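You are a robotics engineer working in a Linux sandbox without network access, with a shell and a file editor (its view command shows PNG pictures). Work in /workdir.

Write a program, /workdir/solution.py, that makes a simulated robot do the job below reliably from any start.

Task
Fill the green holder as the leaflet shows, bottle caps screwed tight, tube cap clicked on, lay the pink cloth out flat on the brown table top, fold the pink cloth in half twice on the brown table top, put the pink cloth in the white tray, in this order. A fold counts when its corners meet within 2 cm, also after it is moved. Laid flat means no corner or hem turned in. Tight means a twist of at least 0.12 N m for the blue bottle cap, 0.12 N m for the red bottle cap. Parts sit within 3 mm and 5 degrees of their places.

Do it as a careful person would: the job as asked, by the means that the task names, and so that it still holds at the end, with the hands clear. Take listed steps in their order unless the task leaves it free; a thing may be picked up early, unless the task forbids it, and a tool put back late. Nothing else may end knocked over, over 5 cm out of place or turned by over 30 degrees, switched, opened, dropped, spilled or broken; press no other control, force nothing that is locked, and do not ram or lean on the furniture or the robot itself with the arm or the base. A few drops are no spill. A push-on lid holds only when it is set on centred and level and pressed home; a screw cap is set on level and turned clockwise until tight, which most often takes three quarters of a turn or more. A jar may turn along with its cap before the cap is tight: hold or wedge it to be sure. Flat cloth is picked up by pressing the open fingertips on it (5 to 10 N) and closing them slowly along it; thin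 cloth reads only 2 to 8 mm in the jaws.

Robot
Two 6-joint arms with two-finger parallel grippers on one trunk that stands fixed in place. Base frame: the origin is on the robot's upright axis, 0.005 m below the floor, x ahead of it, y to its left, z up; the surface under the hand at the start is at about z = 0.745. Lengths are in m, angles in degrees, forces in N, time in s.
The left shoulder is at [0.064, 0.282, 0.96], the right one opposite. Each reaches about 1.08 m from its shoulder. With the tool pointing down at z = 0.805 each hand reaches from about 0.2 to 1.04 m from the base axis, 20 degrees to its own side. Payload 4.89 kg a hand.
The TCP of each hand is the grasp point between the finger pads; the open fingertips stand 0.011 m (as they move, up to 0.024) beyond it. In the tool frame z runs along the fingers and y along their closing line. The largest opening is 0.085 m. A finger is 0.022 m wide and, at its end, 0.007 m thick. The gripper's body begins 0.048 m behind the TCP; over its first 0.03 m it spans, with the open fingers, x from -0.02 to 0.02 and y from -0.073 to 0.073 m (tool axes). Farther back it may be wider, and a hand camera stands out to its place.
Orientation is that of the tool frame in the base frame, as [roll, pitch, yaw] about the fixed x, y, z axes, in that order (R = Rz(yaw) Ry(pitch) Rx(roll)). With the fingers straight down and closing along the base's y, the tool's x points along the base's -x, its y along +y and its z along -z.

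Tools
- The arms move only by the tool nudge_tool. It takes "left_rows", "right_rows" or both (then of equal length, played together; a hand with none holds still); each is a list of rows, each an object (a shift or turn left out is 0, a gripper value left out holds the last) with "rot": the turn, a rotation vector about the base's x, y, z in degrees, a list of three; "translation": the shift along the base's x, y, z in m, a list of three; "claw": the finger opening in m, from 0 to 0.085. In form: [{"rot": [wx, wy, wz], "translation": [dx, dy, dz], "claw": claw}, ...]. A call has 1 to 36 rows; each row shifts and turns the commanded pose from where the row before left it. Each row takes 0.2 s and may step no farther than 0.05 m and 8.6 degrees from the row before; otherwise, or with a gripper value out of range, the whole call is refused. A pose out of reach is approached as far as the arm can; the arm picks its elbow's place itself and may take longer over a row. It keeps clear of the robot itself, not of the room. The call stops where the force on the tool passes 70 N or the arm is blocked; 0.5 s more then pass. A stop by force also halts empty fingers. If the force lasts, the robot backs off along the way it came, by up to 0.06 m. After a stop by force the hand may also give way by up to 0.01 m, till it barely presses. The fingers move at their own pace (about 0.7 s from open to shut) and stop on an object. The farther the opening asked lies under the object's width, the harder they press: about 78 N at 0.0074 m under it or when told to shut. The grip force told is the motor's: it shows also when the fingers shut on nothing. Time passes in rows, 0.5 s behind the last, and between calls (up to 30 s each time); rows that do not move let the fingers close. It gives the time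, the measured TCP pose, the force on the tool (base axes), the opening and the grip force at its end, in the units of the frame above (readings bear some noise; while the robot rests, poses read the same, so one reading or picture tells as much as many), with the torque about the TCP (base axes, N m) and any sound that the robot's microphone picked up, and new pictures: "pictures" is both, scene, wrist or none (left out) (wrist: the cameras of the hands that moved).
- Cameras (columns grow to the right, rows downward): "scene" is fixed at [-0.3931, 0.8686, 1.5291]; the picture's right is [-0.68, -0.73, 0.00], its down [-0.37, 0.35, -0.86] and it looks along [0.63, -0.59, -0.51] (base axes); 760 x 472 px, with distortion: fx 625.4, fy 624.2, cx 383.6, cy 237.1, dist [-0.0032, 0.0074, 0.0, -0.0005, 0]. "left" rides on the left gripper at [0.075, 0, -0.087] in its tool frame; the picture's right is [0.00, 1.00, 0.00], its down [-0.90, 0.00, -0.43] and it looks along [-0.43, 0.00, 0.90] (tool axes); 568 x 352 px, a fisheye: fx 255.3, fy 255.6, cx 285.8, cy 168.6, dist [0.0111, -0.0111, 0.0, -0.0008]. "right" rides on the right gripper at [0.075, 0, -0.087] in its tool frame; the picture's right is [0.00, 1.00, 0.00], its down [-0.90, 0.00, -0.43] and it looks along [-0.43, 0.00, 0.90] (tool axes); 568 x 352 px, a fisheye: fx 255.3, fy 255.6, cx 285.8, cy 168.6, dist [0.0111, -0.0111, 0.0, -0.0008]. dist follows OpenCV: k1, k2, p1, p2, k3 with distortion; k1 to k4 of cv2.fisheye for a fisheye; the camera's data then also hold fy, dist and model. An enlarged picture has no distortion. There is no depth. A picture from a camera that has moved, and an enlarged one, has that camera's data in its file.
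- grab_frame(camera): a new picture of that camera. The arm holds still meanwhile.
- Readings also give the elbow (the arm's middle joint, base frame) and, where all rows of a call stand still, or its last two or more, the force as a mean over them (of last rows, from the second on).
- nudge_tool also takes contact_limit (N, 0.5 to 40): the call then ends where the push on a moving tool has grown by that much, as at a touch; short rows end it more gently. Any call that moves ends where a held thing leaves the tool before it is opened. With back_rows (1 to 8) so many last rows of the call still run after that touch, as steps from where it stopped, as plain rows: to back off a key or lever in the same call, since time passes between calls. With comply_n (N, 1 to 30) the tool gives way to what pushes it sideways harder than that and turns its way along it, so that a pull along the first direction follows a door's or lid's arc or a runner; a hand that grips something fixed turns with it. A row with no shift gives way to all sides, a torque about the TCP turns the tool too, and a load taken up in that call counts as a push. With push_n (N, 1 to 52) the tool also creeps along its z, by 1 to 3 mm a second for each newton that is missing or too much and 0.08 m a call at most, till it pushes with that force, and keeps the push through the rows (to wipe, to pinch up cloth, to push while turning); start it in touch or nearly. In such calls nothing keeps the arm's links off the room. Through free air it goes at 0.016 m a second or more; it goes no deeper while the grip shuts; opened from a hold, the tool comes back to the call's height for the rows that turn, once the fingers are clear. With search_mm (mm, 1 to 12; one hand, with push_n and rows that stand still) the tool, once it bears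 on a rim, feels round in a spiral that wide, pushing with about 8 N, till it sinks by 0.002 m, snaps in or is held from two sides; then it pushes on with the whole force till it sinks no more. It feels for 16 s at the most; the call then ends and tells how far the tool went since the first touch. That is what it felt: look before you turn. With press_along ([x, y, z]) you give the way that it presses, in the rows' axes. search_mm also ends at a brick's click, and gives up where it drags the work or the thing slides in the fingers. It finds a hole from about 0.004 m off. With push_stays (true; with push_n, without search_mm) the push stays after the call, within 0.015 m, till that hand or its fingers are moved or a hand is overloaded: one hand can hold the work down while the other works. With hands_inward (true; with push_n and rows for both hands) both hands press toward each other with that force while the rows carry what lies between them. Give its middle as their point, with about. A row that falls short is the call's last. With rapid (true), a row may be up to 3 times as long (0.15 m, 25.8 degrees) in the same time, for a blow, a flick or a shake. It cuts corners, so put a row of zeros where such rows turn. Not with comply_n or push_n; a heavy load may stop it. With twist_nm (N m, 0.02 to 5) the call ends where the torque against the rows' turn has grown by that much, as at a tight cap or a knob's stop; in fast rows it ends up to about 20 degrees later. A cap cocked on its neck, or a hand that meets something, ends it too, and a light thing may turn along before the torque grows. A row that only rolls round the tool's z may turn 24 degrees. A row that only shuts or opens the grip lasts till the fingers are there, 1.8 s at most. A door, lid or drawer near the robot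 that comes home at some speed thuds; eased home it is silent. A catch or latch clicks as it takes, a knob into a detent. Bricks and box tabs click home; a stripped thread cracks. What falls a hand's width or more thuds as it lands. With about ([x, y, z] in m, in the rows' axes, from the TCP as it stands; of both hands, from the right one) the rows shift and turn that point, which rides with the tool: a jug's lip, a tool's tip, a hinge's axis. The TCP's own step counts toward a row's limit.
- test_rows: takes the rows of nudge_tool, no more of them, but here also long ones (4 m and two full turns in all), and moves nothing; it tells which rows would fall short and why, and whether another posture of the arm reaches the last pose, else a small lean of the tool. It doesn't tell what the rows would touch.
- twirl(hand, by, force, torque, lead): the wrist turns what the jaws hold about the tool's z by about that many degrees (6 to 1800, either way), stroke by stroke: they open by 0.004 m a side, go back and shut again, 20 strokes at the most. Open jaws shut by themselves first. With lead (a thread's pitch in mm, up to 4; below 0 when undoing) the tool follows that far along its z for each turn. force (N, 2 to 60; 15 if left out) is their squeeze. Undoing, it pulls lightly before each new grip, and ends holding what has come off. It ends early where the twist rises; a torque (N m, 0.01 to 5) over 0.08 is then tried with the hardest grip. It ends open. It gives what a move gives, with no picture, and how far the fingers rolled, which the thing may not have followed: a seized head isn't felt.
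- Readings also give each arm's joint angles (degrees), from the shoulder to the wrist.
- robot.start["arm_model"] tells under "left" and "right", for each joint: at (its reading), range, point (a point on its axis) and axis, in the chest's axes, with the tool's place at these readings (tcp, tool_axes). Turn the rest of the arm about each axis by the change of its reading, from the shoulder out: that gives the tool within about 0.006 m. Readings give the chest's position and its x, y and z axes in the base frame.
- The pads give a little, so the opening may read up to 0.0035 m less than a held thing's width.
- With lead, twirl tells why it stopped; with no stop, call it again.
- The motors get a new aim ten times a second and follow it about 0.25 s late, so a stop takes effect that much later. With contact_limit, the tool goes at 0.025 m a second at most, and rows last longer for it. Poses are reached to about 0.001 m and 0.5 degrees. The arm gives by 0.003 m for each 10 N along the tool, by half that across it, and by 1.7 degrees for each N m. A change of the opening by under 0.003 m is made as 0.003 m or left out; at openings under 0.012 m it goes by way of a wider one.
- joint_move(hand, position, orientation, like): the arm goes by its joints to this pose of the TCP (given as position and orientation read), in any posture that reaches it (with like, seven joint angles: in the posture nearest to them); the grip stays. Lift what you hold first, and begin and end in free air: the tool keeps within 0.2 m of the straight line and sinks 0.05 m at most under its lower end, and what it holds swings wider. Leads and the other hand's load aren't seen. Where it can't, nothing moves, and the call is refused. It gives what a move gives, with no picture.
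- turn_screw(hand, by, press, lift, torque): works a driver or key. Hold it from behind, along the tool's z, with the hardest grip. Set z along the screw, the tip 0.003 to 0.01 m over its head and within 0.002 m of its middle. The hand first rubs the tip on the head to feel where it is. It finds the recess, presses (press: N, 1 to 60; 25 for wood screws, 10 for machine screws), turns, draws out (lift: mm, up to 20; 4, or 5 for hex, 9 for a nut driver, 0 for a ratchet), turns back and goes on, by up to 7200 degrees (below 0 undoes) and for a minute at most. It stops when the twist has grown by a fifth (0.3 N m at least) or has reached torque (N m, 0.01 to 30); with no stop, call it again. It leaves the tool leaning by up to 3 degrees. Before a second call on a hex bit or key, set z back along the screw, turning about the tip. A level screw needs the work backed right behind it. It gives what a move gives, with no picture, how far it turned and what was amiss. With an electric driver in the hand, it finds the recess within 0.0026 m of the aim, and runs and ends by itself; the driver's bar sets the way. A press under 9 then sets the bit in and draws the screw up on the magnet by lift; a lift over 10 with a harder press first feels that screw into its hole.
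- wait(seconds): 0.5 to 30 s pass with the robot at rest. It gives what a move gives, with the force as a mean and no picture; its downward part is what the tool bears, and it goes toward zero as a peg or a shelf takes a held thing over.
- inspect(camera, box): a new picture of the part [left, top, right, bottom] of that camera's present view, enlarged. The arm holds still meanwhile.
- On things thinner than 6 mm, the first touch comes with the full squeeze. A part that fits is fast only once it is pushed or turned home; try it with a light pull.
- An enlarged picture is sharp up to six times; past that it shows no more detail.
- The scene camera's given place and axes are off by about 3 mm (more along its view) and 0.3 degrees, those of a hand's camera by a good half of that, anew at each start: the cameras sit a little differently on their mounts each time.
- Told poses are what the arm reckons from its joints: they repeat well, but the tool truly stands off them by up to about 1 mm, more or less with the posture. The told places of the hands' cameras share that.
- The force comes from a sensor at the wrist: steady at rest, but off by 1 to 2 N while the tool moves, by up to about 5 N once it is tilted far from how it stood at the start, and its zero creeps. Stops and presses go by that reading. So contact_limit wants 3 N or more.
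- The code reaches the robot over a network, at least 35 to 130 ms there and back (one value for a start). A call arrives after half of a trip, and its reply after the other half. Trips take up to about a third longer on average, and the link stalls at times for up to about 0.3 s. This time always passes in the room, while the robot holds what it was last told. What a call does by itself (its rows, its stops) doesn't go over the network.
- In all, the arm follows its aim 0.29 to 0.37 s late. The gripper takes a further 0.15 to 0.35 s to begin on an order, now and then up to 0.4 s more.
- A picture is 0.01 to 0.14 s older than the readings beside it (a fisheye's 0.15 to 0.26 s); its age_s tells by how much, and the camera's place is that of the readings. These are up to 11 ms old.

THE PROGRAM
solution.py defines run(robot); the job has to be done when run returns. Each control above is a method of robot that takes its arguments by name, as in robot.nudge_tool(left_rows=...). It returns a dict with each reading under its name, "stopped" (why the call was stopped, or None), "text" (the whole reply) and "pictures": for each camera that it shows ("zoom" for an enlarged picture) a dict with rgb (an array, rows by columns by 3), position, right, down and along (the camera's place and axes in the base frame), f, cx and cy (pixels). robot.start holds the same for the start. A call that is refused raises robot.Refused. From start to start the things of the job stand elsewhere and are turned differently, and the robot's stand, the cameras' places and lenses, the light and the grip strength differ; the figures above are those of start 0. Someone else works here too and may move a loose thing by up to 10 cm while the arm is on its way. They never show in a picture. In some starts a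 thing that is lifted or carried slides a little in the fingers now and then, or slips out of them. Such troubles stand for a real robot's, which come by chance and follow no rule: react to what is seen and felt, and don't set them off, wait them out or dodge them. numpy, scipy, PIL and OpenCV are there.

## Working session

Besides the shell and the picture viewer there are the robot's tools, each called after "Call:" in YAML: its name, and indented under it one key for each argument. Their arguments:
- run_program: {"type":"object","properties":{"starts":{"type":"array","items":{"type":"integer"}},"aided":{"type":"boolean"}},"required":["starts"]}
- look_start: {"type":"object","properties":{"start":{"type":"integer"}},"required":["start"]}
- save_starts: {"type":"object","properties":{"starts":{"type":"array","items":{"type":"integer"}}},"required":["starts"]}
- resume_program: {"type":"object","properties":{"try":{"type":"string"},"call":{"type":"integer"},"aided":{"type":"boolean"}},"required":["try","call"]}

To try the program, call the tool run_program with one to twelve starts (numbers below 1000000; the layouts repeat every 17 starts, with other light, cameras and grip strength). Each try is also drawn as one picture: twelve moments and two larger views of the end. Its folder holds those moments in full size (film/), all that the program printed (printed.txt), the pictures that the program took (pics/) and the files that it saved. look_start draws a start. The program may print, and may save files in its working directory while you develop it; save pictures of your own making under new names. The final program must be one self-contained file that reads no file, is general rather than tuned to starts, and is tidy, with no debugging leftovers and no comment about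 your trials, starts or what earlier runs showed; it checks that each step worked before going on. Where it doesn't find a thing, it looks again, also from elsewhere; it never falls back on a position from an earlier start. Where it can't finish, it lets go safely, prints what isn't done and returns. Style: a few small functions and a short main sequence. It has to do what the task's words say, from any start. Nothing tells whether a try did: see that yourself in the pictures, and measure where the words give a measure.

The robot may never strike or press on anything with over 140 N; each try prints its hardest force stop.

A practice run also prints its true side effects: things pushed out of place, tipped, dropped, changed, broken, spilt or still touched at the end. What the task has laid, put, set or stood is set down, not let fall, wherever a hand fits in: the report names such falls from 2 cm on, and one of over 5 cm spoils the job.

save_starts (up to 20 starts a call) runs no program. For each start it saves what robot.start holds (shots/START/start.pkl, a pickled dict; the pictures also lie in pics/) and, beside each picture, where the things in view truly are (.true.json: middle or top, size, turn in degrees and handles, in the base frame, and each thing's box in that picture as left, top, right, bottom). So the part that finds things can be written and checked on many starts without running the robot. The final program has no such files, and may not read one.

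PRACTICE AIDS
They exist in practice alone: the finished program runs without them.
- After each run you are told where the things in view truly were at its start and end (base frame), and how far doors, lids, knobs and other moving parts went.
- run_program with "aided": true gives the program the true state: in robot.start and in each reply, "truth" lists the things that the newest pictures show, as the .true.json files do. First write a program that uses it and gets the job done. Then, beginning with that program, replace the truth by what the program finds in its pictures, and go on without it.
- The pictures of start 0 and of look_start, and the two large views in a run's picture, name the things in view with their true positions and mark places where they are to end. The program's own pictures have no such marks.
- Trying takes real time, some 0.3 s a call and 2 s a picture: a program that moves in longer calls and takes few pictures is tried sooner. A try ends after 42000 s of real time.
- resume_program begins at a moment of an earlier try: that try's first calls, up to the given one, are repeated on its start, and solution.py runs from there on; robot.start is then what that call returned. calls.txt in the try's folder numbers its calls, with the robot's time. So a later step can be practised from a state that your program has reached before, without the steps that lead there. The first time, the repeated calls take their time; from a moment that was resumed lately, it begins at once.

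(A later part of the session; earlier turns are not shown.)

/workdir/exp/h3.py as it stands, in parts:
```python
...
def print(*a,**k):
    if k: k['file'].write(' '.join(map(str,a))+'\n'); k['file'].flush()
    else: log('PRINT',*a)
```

```bash
cd /workdir && cmp solution.py keep/final_v2.py && echo same && ls runs/113_start198 && ls runs/113_start198/pics | tail -12 && cat runs/113_start198/printed.txt && cat src/80_fold.py
```

```text
same
calls.txt
film
film.png
pics
printed.txt
solution.py
775_zoom.json
775_zoom.png
783_zoom.json
783_zoom.png
785_zoom.json
785_zoom.png
811_zoom.json
811_zoom.png
813_zoom.json
813_zoom.png
814_zoom.json
814_zoom.png
Trying again: the hand was stopped on its way: stopped in row 13 (left hand): the held thing left the tool; the commanded pose is now the measured one
Trying again: the cloth's layers slid apart
Trying again: the hands cannot get at the cloth
Trying again: the hands cannot get at the cloth


# ---------------------------------------------------------------- folding the cloth and putting it away

HALF = SIDE / 2
OVER = 0.016
# The first crease is aimed off the middle by this much at one end, since the layers creep as they pass the table's edge.
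ALLOWANCE = 0.0025
CLOSE = HALF / 2 - 0.02
FOLDED = (FRONT + 0.09, 0.03)
# Where the first crease is laid: facing the tray, with its near end just over the table's edge.
CREASE = Pose([FRONT - OVER + HALF, -0.035, 0], turn(Z, 90))
# Ways of the fingertips, as (x, z, lean of the wrists toward -x): from the crease, the strip's two ends, the tray's middle.
LAYING = ((0.17, 0.15, 12), (0.14, 0.12, 16), (0.03, 0.025, 32), (0, 0.012, 32))
DRAWING = ((-0.06, 0.03, 0), (0, 0.012, 0))
RETURNING = ((-0.1, 0.085, 5), (-0.16, 0.085, 12))
FOLDING = ((0.035, 0.042, 35), (0.006, 0.021, 40))
INTO_TRAY = ((0.09, 0.175, 12), (0.09, 0.149, 12), (0.07, 0.119, 16), (-0.025, 0.031, 32), (-0.055, 0.018, 32))
# The same from the table's edge.
HANGING = ((0, 0.05, 35), (-0.01, 0.17, 10), (-0.045, 0.3, 0), (-0.035, 0.22, 0), (0.08, 0.11, 0))
LIFTING = ((0.02, 0.05, 35), (0.08, 0.12, 20), (0.11, 0.175, 12))


def tip_at(point, R):
    return Pose(point - R[:, 2] * fingertip(0), R)


def side_by_side(frames, half=CLOSE):
    """Ways for both hands, to either side of frames, with the jaws across x; close together they lean apart."""
    tools = {side: hand_down(Y, 90 * side, -9) if half < 0.08 else hand_down(Y, 90) for side in (1, -1)}
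    return {hand: [frame @ tip_at(Y * side * half, tools[side].R) for frame in frames] for hand, side in zip(HANDS, tools)}


def leaning(frame, x, z, lean):
    return frame @ Pose([x, 0, z], turn(Y, -lean))


def both_reach(rig, frame, half=CLOSE):
    return all(rig.arm[hand].reaches(pose) for hand, (pose,) in side_by_side([frame], half).items())


def along(rig, frame, places, half=CLOSE):
    """Frames for hands side by side through places, with the wrists drawn back as far as their reach asks."""
    options = ([leaning(frame, x, z, each) for each in range(lean, 50, 3)] for x, z, lean in places)
    return [next((each for each in leant if both_reach(rig, each, half)), leant[-1]) for leant in options]


def release(rig, scene, opening, *away):
    """Open both hands, take them off the cloth by way of the given shifts, and park them."""
    rig.grip(HANDS, opening)
    rig.follow({hand: [rig.pose(hand).shifted(by) for by in away] for hand in HANDS}, step=0.015)
    park(rig, scene, *HANDS)


def neat(scene, outline, longest, least):
    """The outline, if no layer sticks out of the rectangle that a fold should leave, and it fills that rectangle."""
    if np.any(outline.box(scene.table)[1] > longest) or outline.open < least:
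        raise Trouble("the corners of the folded cloth do not meet")
    return outline


def first_fold(rig, scene, outline):
    """Lift the cloth by its middle line till both halves hang together, and lay them down."""
    left, right = (tips.mean(axis=0) for tips in outline.tips(scene.table).values())
    right = right + scene.table.R[:, 0] * ALLOWANCE
    line, end = Pose((left + right) / 2, turn(Z, heading(left - right) - 90)), scene.table @ CREASE
    half = norm(left - right) / 2 - 0.024
    laying = along(rig, end, LAYING, half)
    turning = [line.shifted(Z * 0.16).toward(laying[0], share) for share in (0, 0.25, 0.5, 0.75)]
    ways = side_by_side([line] + turning + laying, half)
    pinch(rig, scene, gets_through(rig, scene, ways) and ways)
    draw(rig, ways, slice(1, 6), step=0.02, degrees=6, rest=2)
    draw(rig, ways, slice(6, None), step=0.02)
    release(rig, scene, 0.016, end.R @ (-0.038, 0, 0.003), end.R @ (-0.038, 0, 0.08))
    return neat(scene, see_cloth(rig, scene, at=FOLDED), (0.309, 0.157), 0.465)


def jaws(frame, lean, opening, x, z, finger=-1):
    """Where leaning jaws are whose lower (-1) or upper (1) fingertip stands at (x, z) in a frame."""
    return leaning(frame, x, z, lean) @ Pose([-finger * opening / 2, 0, fingertip(opening) - fingertip(0)])


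def come_to_edge(rig, scene, plan, onward=()):
    """Lower the hands to where a plan begins, with the most lean that the arms allow; gives its ways and openings."""
    for lean in (50, 45, 40, 35, 30):
        frames, openings = plan(lean)
        away = onward or [frames[-1].shifted(scene.table.R @ (-0.025, 0, up)) for up in (0.02, 0.11)]
        if openings[0] <= OPEN and gets_through(rig, scene, side_by_side([*frames[:2], frames[-1], *away])):
            touch_down(rig, scene, side_by_side(frames), openings[0])
            return side_by_side(frames), openings
    raise Trouble("the hands cannot get at the cloth from the table's edge")


def take_at_edge(rig, scene, edge, onward, thickness):
    """Bring the lower fingers in under what hangs over the edge, lift it on them and shut the jaws on all layers."""
    def scooping(lean):
        wide = min(OPEN, 0.05 / np.sin(np.radians(lean)))
        places = np.r_[[(wide, -0.038, -0.035)], np.linspace((wide, -0.006, -0.035), (0.02, -0.003, 0.002), 8)]
        return [jaws(edge, lean, *place) for place in places], places[:, 0].tolist()

    ways, openings = come_to_edge(rig, scene, scooping, onward)
    rig.follow({hand: way[1:2] for hand, way in ways.items()}, step=0.009)
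    rig.rows({hand: [{**row, "claw": claw} for row, claw in zip(rows_along(way[1:]), openings[2:])] for hand, way in ways.items()})
    if all(norm(rig.pose(hand).p - way[-1].p) < 0.004 for hand, way in ways.items()):
        rig.grip(HANDS, 0)
        squeeze(rig, HANDS)
    if not all(thickness < rig.width(hand) < thickness + 0.003 for hand in HANDS):
        release(rig, scene, 0.02, edge.R @ (-0.025, 0, 0.002), edge.R @ (-0.025, 0, 0.08))
        raise Trouble("the cloth's layers were not caught cleanly")
    return side_by_side(onward)


def slide_stack(rig, scene, outline):
    """Slide the stack under the upper fingertips till its open end hangs over the edge; tells whether all of it came along."""
    brink = near_end(scene, outline) @ Pose(X * OVER)
    edge = edge_by(scene, brink)

    def sliding(lean):
        opening = float((edge.inv()(brink.p)[0] + 0.02) / np.cos(np.radians(lean)))
        return [jaws(brink.toward(edge, share), lean, opening, 0.012, 0.004, 1) for share in np.linspace(0, 1, 9)], [opening]

    ways, (opening,) = come_to_edge(rig, scene, sliding)
    rig.rows({hand: [{}] * 3 + rows_along(way) for hand, way in ways.items()}, push_n=9, press_along=[0, 0, -1])
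    release(rig, scene, opening, Z * 0.012, edge.R @ (-0.02, 0, 0.02), edge.R @ (-0.02, 0, 0.1))
    expected = KDTree((edge @ brink.inv())(outline.points))
    return expected.query(see_cloth(rig, scene, at=FOLDED).points)[0].mean() < 0.0025


def near_end(scene, outline):
    """A frame in the middle of the folded cloth's near end, lined up on its corner at the open side."""
    local = scene.table.inv()(outline.points)[:, :2]
    corners = []
    for outward in np.array([(-1, 1), (-1, -1)]):
        around = local[norm(local - local[np.argmax(local @ outward)]) < 0.03]
        corners.append(np.max(around * outward, axis=0) * outward)
    return scene.table @ Pose([*corners[0], 0], turn(Z, heading(corners[0] - corners[1]) - 90)) @ Pose(-Y * HALF / 2)


def edge_by(scene, frame):
    return scene.table @ Pose([FRONT, scene.table.inv()(frame.p)[1], 0])


def setback(view, corner, inward, sideways):
    """How far inside a corner the innermost layer's edge runs; such an edge shows as a sharp step in brightness."""
    depth, run, slope = np.meshgrid(np.arange(0, 0.04, 0.0005), np.arange(0, 0.062, 0.001), np.linspace(-0.2, 0.2, 17), indexing="ij")
    pixels = view.pixels(corner + (depth + slope * run)[..., None] * inward + (run + 0.008)[..., None] * sideways)
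    light = ndimage.map_coordinates(view.light, [pixels[..., 1], pixels[..., 0]], order=1)
    steps = abs(np.median(light[4:] - light[:-4], axis=1)).max(axis=1)
    return 0.0005 * max(np.flatnonzero(steps > 0.06), default=0)


def check_stack(rig, scene, hand, at):
    """Make sure that the cloth lies folded in four, with the corners at its near end together; gives its outline."""
    outline = neat(scene, see_cloth(rig, scene, hand, at=at), (0.165, 0.17), 0.225)
    near = near_end(scene, outline)
    view, local = picture(rig, hand, ring(near.p, 0.1)), near.inv()(outline.points)
    aside = max(0, np.ptp(local[local[:, 0] < 0.03, 1]) - HALF)
    behind = max(setback(view, near([0, side * HALF / 2, 0.006]), near.R[:, 0], -side * near.R[:, 1]) for side in (1, -1))
    if np.hypot(aside, behind) > 0.018:
        raise Trouble("the corners of the folded cloth do not meet")
    return outline


def second_fold(rig, scene, outline, over):
    """Lift the strip by its near end and draw it up over the table's edge till so much hangs over; then bring its ends together."""
    held = near_end(scene, outline)
    edge = edge_by(scene, held)
    drawn = edge @ Pose(X * (edge.inv()(held.p)[0] + SIDE - over - 0.011))
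    ways = take_at_edge(rig, scene, edge, along(rig, edge, HANGING) + along(rig, drawn, DRAWING), 2 * LAYER)
    draw(rig, ways, slice(2), step=0.025, degrees=6)
    for _ in range(3):
        draw(rig, ways, slice(2, 3), step=0.025, degrees=6, rest=2)
        draw(rig, ways, slice(3, len(HANGING)), step=0.018, degrees=5)
        draw(rig, side_by_side(along(rig, drawn, DRAWING)), step=0.018, degrees=5)
        draw(rig, side_by_side(along(rig, drawn, RETURNING)), step=0.018, degrees=5, rest=1)
        free = near_end(scene, cloth_in(picture(rig, "left", ring(edge(X * 0.02), 0.12)), scene.z + 0.001))
        miss = edge.inv()(free.p)[0] + over
        if abs(miss) < 0.004:
            break
        drawn = drawn @ Pose(-X * miss)
    draw(rig, side_by_side(along(rig, free @ held.inv() @ edge, FOLDING)), step=0.014, degrees=5)
    release(rig, scene, 0.016, free.R @ (-0.025, 0, 0.004), free.R @ (-0.025, 0, 0.08))


def find_tray(rig, scene):
    for x, height in ((-0.17, 0.38), (-0.1, 0.5), (-0.22, 0.5)):
        view = look_down(rig, scene, "right", scene.table([x, TRAY_Y + 0.03, 0]), height, height * 0.8)
        for patch in outlines(view.mask("white"), 2000):
            frame, sides = Outline(view.on_plane(patch, scene.z + TRAY_RIM)).box(scene.table)
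            if np.all(abs(sides - TRAY) < 0.025):
                return frame
    raise Trouble("the white tray was not found")


def slide_tray(rig, scene, to):
    """Take the tray by its near rim and slide it to a place."""
    hold = tip_at(np.array([0.003 - TRAY / 2, 0, 0.008]), hand_down(Y, -90).R)
    for _ in range(3):
        if norm(scene.tray.p - to.p) < 0.012:
            return
        rig.move("right", (scene.tray @ hold).shifted(Z * 0.05), claw=0.03)
        rig.move("right", scene.tray @ hold, step=0.006, contact_limit=6)
        rig.grip(["right"], 0.002)
        rig.move("right", to @ hold, step=0.012)
        rig.grip(["right"], 0.03)
        scene.tray = find_tray(rig, scene)


def put_away(rig, scene, home):
    """Draw the tray within reach of both hands, lay the stack in it by its open end, and put the tray back."""
    places = [home.toward(scene.table @ Pose([-0.215, -0.21, 0]), share) for share in np.linspace(0, 1, 6)]
    scene.tray = find_tray(rig, scene)
    try:
        slide_tray(rig, scene, next((each for each in places if both_reach(rig, leaning(each, 0.095, 0.175, 27))), places[-1]))
        edge = edge_by(scene, near_end(scene, see_cloth(rig, scene, at=FOLDED)))
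        onward = along(rig, edge, LIFTING) + along(rig, scene.tray @ Pose(Y * 0.008), INTO_TRAY)
        ways = take_at_edge(rig, scene, edge, onward, 0.003)
        draw(rig, ways, slice(4), step=0.02, degrees=6, rest=2)
        draw(rig, ways, slice(4, None), step=0.015)
        release(rig, scene, 0.016, scene.tray.R @ (-0.026, 0, 0.01), scene.tray.R @ (-0.03, 0, 0.08))
    finally:
        put_down(rig, scene)
        slide_tray(rig, scene, home)
    outline = check_stack(rig, scene, "right", (-0.18, TRAY_Y))
    if abs(scene.tray.inv()(outline.points)[:, :2]).max() > TRAY / 2:
        raise Trouble("the cloth is not inside the tray")


def fold_away(rig, scene):
    """Spread, fold and put away the cloth; what goes wrong on the way is begun again from the flat cloth.

    The fingers get under the stack only at the table's edge. If it does not slide there, it is folded there.
    """
    scene.cloth, home, slides = scene.cloth[:0], find_tray(rig, scene), True
    for _ in range(6):
        outline = spread_cloth(rig, scene)
        try:
            second_fold(rig, scene, first_fold(rig, scene, outline), -OVER if slides else OVER)
            outline = check_stack(rig, scene, "left", FOLDED)
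            if slides and not slide_stack(rig, scene, outline):
                slides = False
                raise Trouble("the cloth's layers slid apart")
            return put_away(rig, scene, home)
        except Trouble as trouble:
            print("Trying again:", trouble)
            put_down(rig, scene)
    raise Trouble("the pink cloth does not lie folded in the tray")
```

View /workdir/runs/113_start198/film.png

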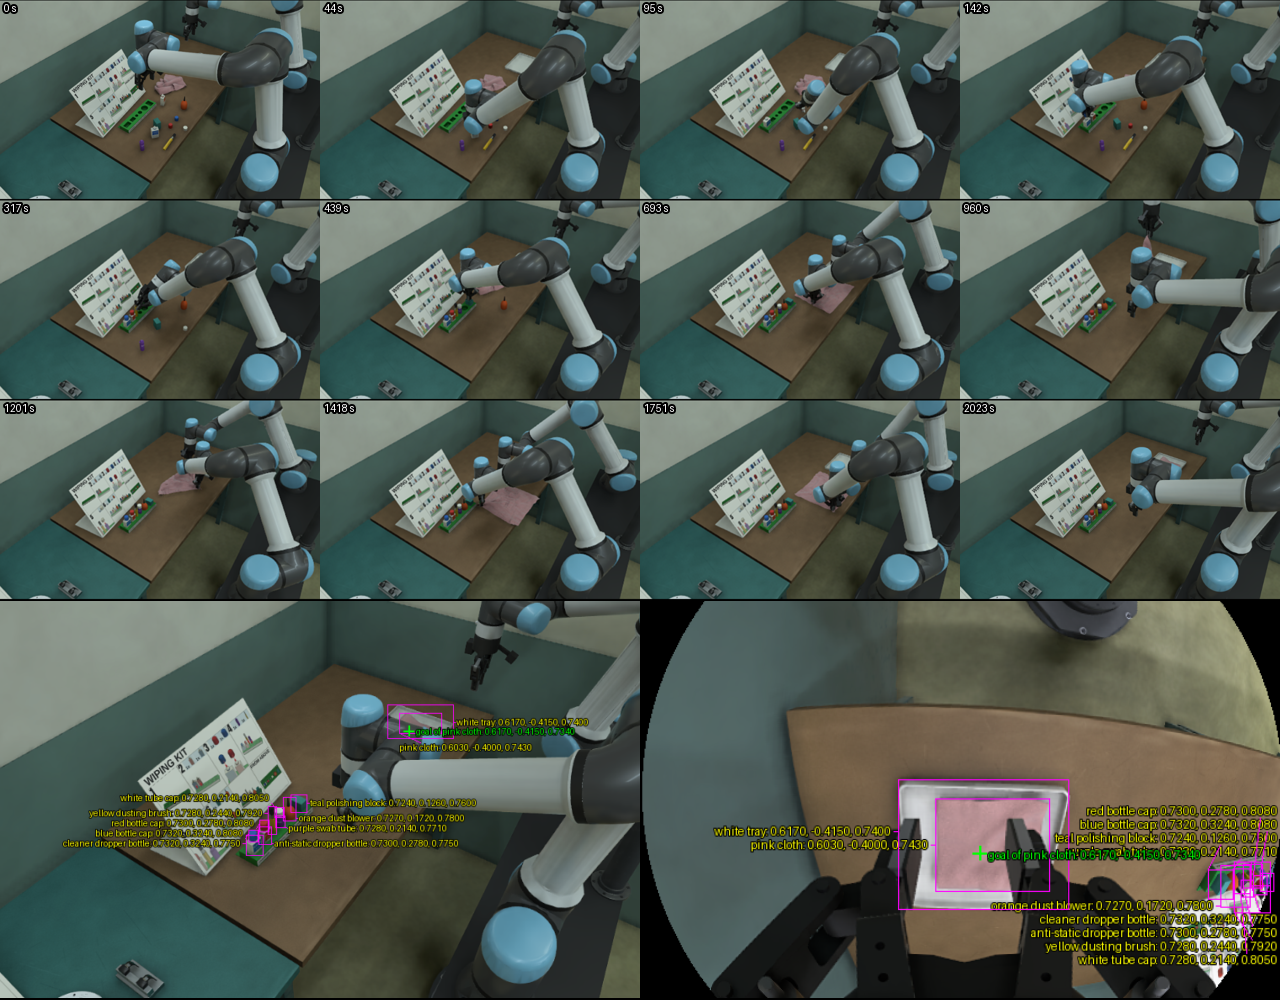

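```bash
cd /workdir && python3 -c "
from PIL import Image
import glob
fs=['runs/113_start198/pics/%s_zoom.png'%n for n in (775,783,785,811,813,814)]
ims=[Image.open(f).convert('RGB') for f in fs]
print([i.size for i in ims])
W=1500;out=Image.new('RGB',(1500,1000))
for k,i in enumerate(ims):
    i=i.copy(); i.thumbnail((500,500)) if max(i.size)>500 else None
    out.paste(i,((k%3)*500,(k//3)*500))
out.save('m.png')
"; tail -150 runs/113_start198/calls.txt | cut -c1-170; cat src/90_run.py
```

```text
[(568, 568), (568, 568), (568, 568), (568, 568), (568, 568), (568, 568)]
610 1649.3 s nudge_tool
611 1651.5 s nudge_tool
612 1652.7 s nudge_tool
613 1655.1 s nudge_tool
614 1657.5 s nudge_tool
615 1662.1 s nudge_tool
616 1664.7 s nudge_tool
617 1666.3 s nudge_tool
618 1671.2 s nudge_tool
619 1673.5 s nudge_tool
620 1673.6 s inspect
621 1673.9 s test_rows
622 1678.6 s nudge_tool
623 1680.6 s nudge_tool
624 1702.6 s nudge_tool
625 1705.3 s nudge_tool
626 1706.5 s nudge_tool
627 1709.8 s nudge_tool
628 1711.8 s nudge_tool
629 1717.6 s nudge_tool
630 1721.0 s nudge_tool
631 1722.6 s nudge_tool
632 1725.4 s nudge_tool
633 1727.8 s nudge_tool
634 1727.9 s inspect
635 1728.2 s test_rows
636 1730.9 s nudge_tool
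637 1732.9 s nudge_tool
638 1750.6 s nudge_tool
639 1753.1 s nudge_tool
640 1754.3 s nudge_tool
641 1755.7 s nudge_tool
642 1757.5 s nudge_tool
643 1759.5 s nudge_tool
644 1772.2 s nudge_tool
645 1774.5 s nudge_tool
646 1775.7 s nudge_tool
647 1778.0 s nudge_tool
648 1779.9 s nudge_tool
649 1784.6 s nudge_tool
650 1787.2 s nudge_tool
651 1788.8 s nudge_tool
652 1791.2 s nudge_tool
653 1793.6 s nudge_tool
654 1793.8 s inspect
655 1794.0 s test_rows
656 1797.0 s nudge_tool
657 1799.0 s nudge_tool
658 1801.0 s nudge_tool
659 1802.8 s nudge_tool
660 1804.6 s nudge_tool
661 1806.2 s nudge_tool
662 1809.2 s nudge_tool
663 1812.0 s nudge_tool
664 1812.2 s inspect
665 1812.4 s test_rows
666 1815.0 s nudge_tool
667 1817.4 s nudge_tool
668 1819.4 s nudge_tool
669 1821.2 s nudge_tool
670 1823.0 s nudge_tool
671 1824.6 s nudge_tool
672 1826.8 s nudge_tool
673 1829.0 s nudge_tool
674 1829.1 s inspect
675 1829.4 s test_rows
676 1833.0 s nudge_tool
677 1835.0 s nudge_tool
678 1853.0 s nudge_tool
679 1855.2 s nudge_tool
680 1856.4 s nudge_tool
681 1862.3 s nudge_tool
682 1865.5 s nudge_tool
683 1867.1 s nudge_tool
684 1869.5 s nudge_tool
685 1872.9 s nudge_tool
686 1875.5 s nudge_tool
687 1875.6 s inspect
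688 1875.9 s test_rows
689 1876.1 s test_rows
690 1876.4 s test_rows
691 1876.7 s test_rows
692 1880.8 s nudge_tool
693 1882.8 s nudge_tool
694 1884.4 s nudge_tool
695 1886.6 s nudge_tool
696 1892.4 s nudge_tool
697 1895.2 s nudge_tool
698 1897.5 s nudge_tool
699 1899.9 s nudge_tool
700 1903.7 s nudge_tool
701 1907.1 s nudge_tool
702 1910.3 s nudge_tool
703 1910.4 s inspect
704 1913.9 s nudge_tool
705 1917.5 s nudge_tool
706 1921.7 s nudge_tool
707 1924.9 s nudge_tool
708 1925.1 s inspect
709 1927.7 s nudge_tool
710 1929.1 s nudge_tool
711 1931.3 s nudge_tool
712 1935.4 s nudge_tool
713 1938.3 s nudge_tool
714 1938.4 s inspect
715 1938.6 s inspect
716 1940.8 s nudge_tool
717 1941.0 s inspect
718 1944.3 s nudge_tool
719 1947.1 s nudge_tool
720 1948.5 s nudge_tool
721 1949.9 s nudge_tool
722 1951.3 s nudge_tool
723 1954.9 s nudge_tool
724 1955.0 s inspect
725 1956.3 s nudge_tool
726 1956.4 s inspect
727 1956.7 s test_rows
728 1956.9 s test_rows
729 1957.2 s test_rows
730 1957.4 s test_rows
731 1961.6 s nudge_tool
732 1963.6 s nudge_tool
733 1965.3 s nudge_tool
734 1967.5 s nudge_tool
735 1973.2 s nudge_tool
736 1975.3 s nudge_tool
737 1982.3 s nudge_tool
738 1986.4 s nudge_tool
739 1987.8 s nudge_tool
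740 1990.0 s nudge_tool
741 1994.0 s nudge_tool
742 1995.5 s nudge_tool
743 1997.0 s nudge_tool
744 1998.4 s nudge_tool
745 1999.8 s nudge_tool
746 2002.8 s nudge_tool
747 2005.6 s nudge_tool
748 2008.0 s nudge_tool
749 2009.5 s nudge_tool
750 2011.1 s nudge_tool
751 2014.7 s nudge_tool
752 2014.8 s inspect
753 2016.1 s nudge_tool
754 2016.3 s inspect
755 2016.5 s inspect
756 2017.5 s nudge_tool
757 2018.9 s nudge_tool
758 2020.5 s nudge_tool
759 2022.7 s nudge_tool


# ---------------------------------------------------------------- the job

def run(robot):
    rig, scene = Rig(robot), None
    undone = ["fill the holder", "spread, fold and put away the cloth"]
    try:
        scene = find_scene(rig)
        for step in (fill_holder, fold_away):
            step(rig, scene)
            undone.pop(0)
    except (Trouble, robot.Refused) as trouble:
        print(f"Stopped, because {trouble}. Not done: {'; '.join(undone)}.")
    if scene:
        put_down(rig, scene)
```

View /workdir/m.png

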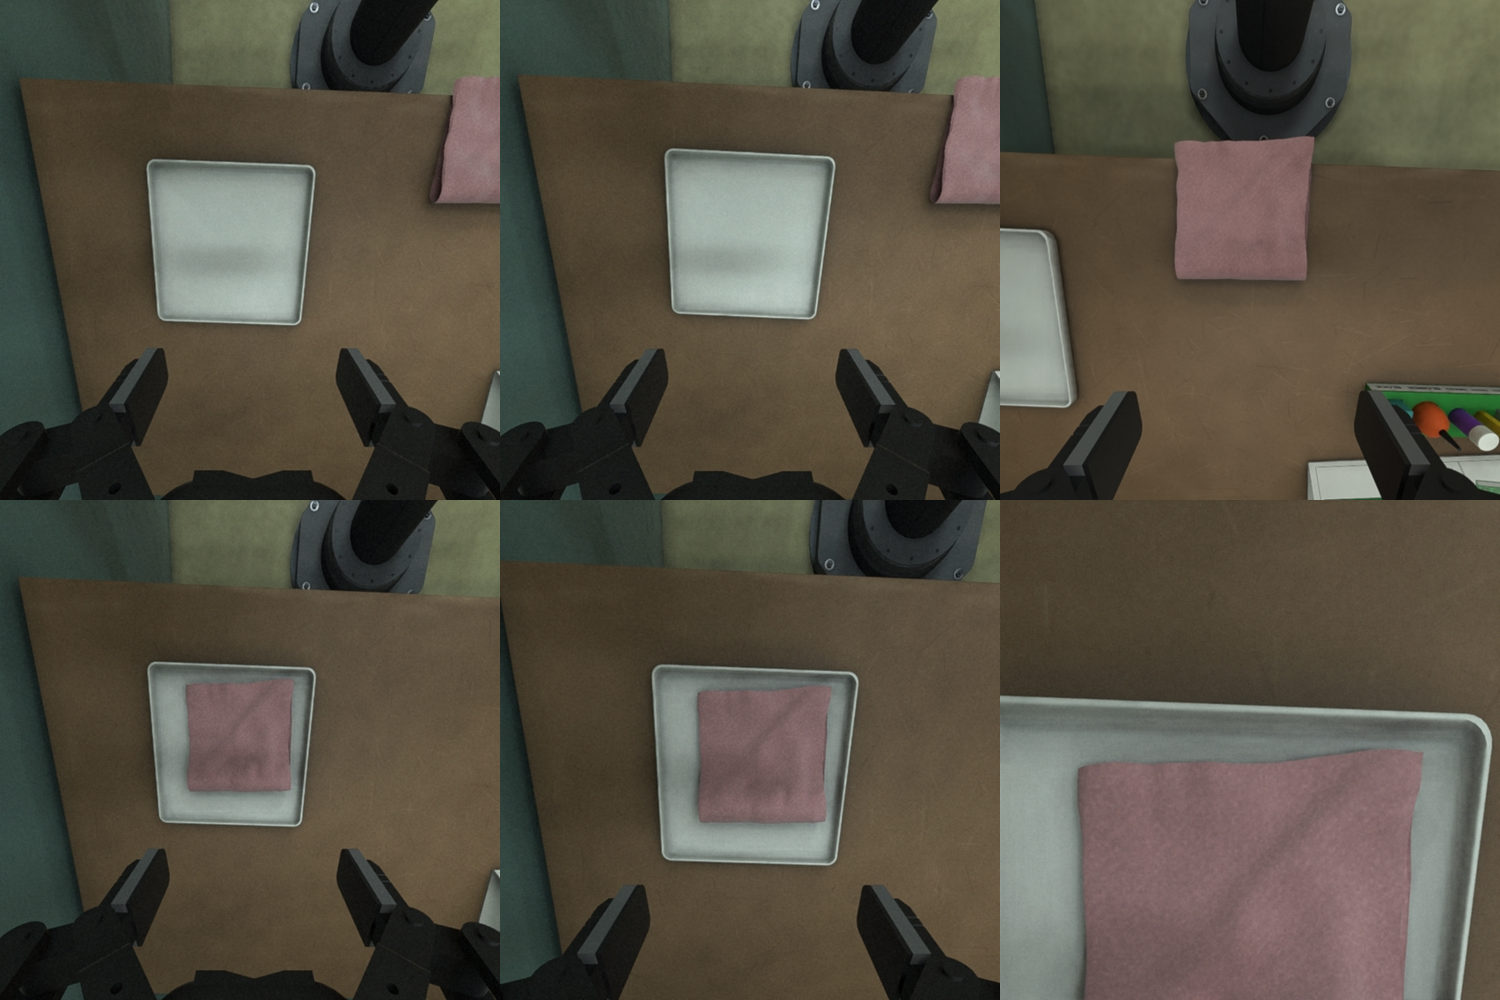

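```bash
cd /workdir && ls runs/113_start198/pics/*.png | tail -16; cat uz.py
```

```text
runs/113_start198/pics/676_zoom.png
runs/113_start198/pics/690_zoom.png
runs/113_start198/pics/711_zoom.png
runs/113_start198/pics/721_zoom.png
runs/113_start198/pics/731_zoom.png
runs/113_start198/pics/745_zoom.png
runs/113_start198/pics/761_zoom.png
runs/113_start198/pics/766_zoom.png
runs/113_start198/pics/772_zoom.png
runs/113_start198/pics/773_zoom.png
runs/113_start198/pics/775_zoom.png
runs/113_start198/pics/783_zoom.png
runs/113_start198/pics/785_zoom.png
runs/113_start198/pics/811_zoom.png
runs/113_start198/pics/813_zoom.png
runs/113_start198/pics/814_zoom.png
# outlines + corner crops from an unaided run's pics: uz.py RUN x,y,z,yaw ids
from dev import *
import json
run=sys.argv[1]; *p,yaw=map(float,sys.argv[2].split(',')); T=Pose(p,turn(Z,yaw)); rig=Rig(FakeRobot)
def uview(run,k,hand='left'):
    d=json.load(open(f'runs/{run}/pics/{k:03d}_zoom.json')); d['rgb']=cv2.imread(f'runs/{run}/pics/{k:03d}_zoom.png')[...,::-1]
    tool=Pose(d['position'],Rotation.from_matrix(np.c_[d['right'],d['down'],d['along']]).as_matrix())@CAMERA.inv()
    rig.reading.update({hand+'_position':tool.p,hand+'_orientation':Rotation.from_matrix(tool.R).as_euler('xyz',degrees=True)})
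    return View(rig,hand,d)
ims=[]
for k in map(int,sys.argv[3].split(',')):
    v=uview(run,k); o=cloth_in(v,T.p[2]); tips=o.tips(T); s,l=diagonals(tips)
    print(k,'open %.3f'%o.open,'edges',[round(float(norm(a.p-b.p))*1000) for a,b in o.whole_edges()],'skew %.0f'%(1000*(norm(np.subtract(*l))-norm(np.subtract(*s)))),'missing',[round(1000*o.missing(t)) for t in (*tips['left'],*tips['right'])])
    im=cv2.copyMakeBorder(bgr(v),80,80,80,80,0)
    for t in (*tips['left'],*tips['right']):
        u=v.pixels(t+unit(o.centre-t)*.02).astype(int)+80; c=cv2.resize(im[u[1]-55:u[1]+55,u[0]-55:u[0]+55],(200,200),interpolation=cv2.INTER_CUBIC); cv2.putText(c,str(k),(2,14),0,.5,(0,255,255),1); ims.append(c)
montage(ims,8,'m.png')
```

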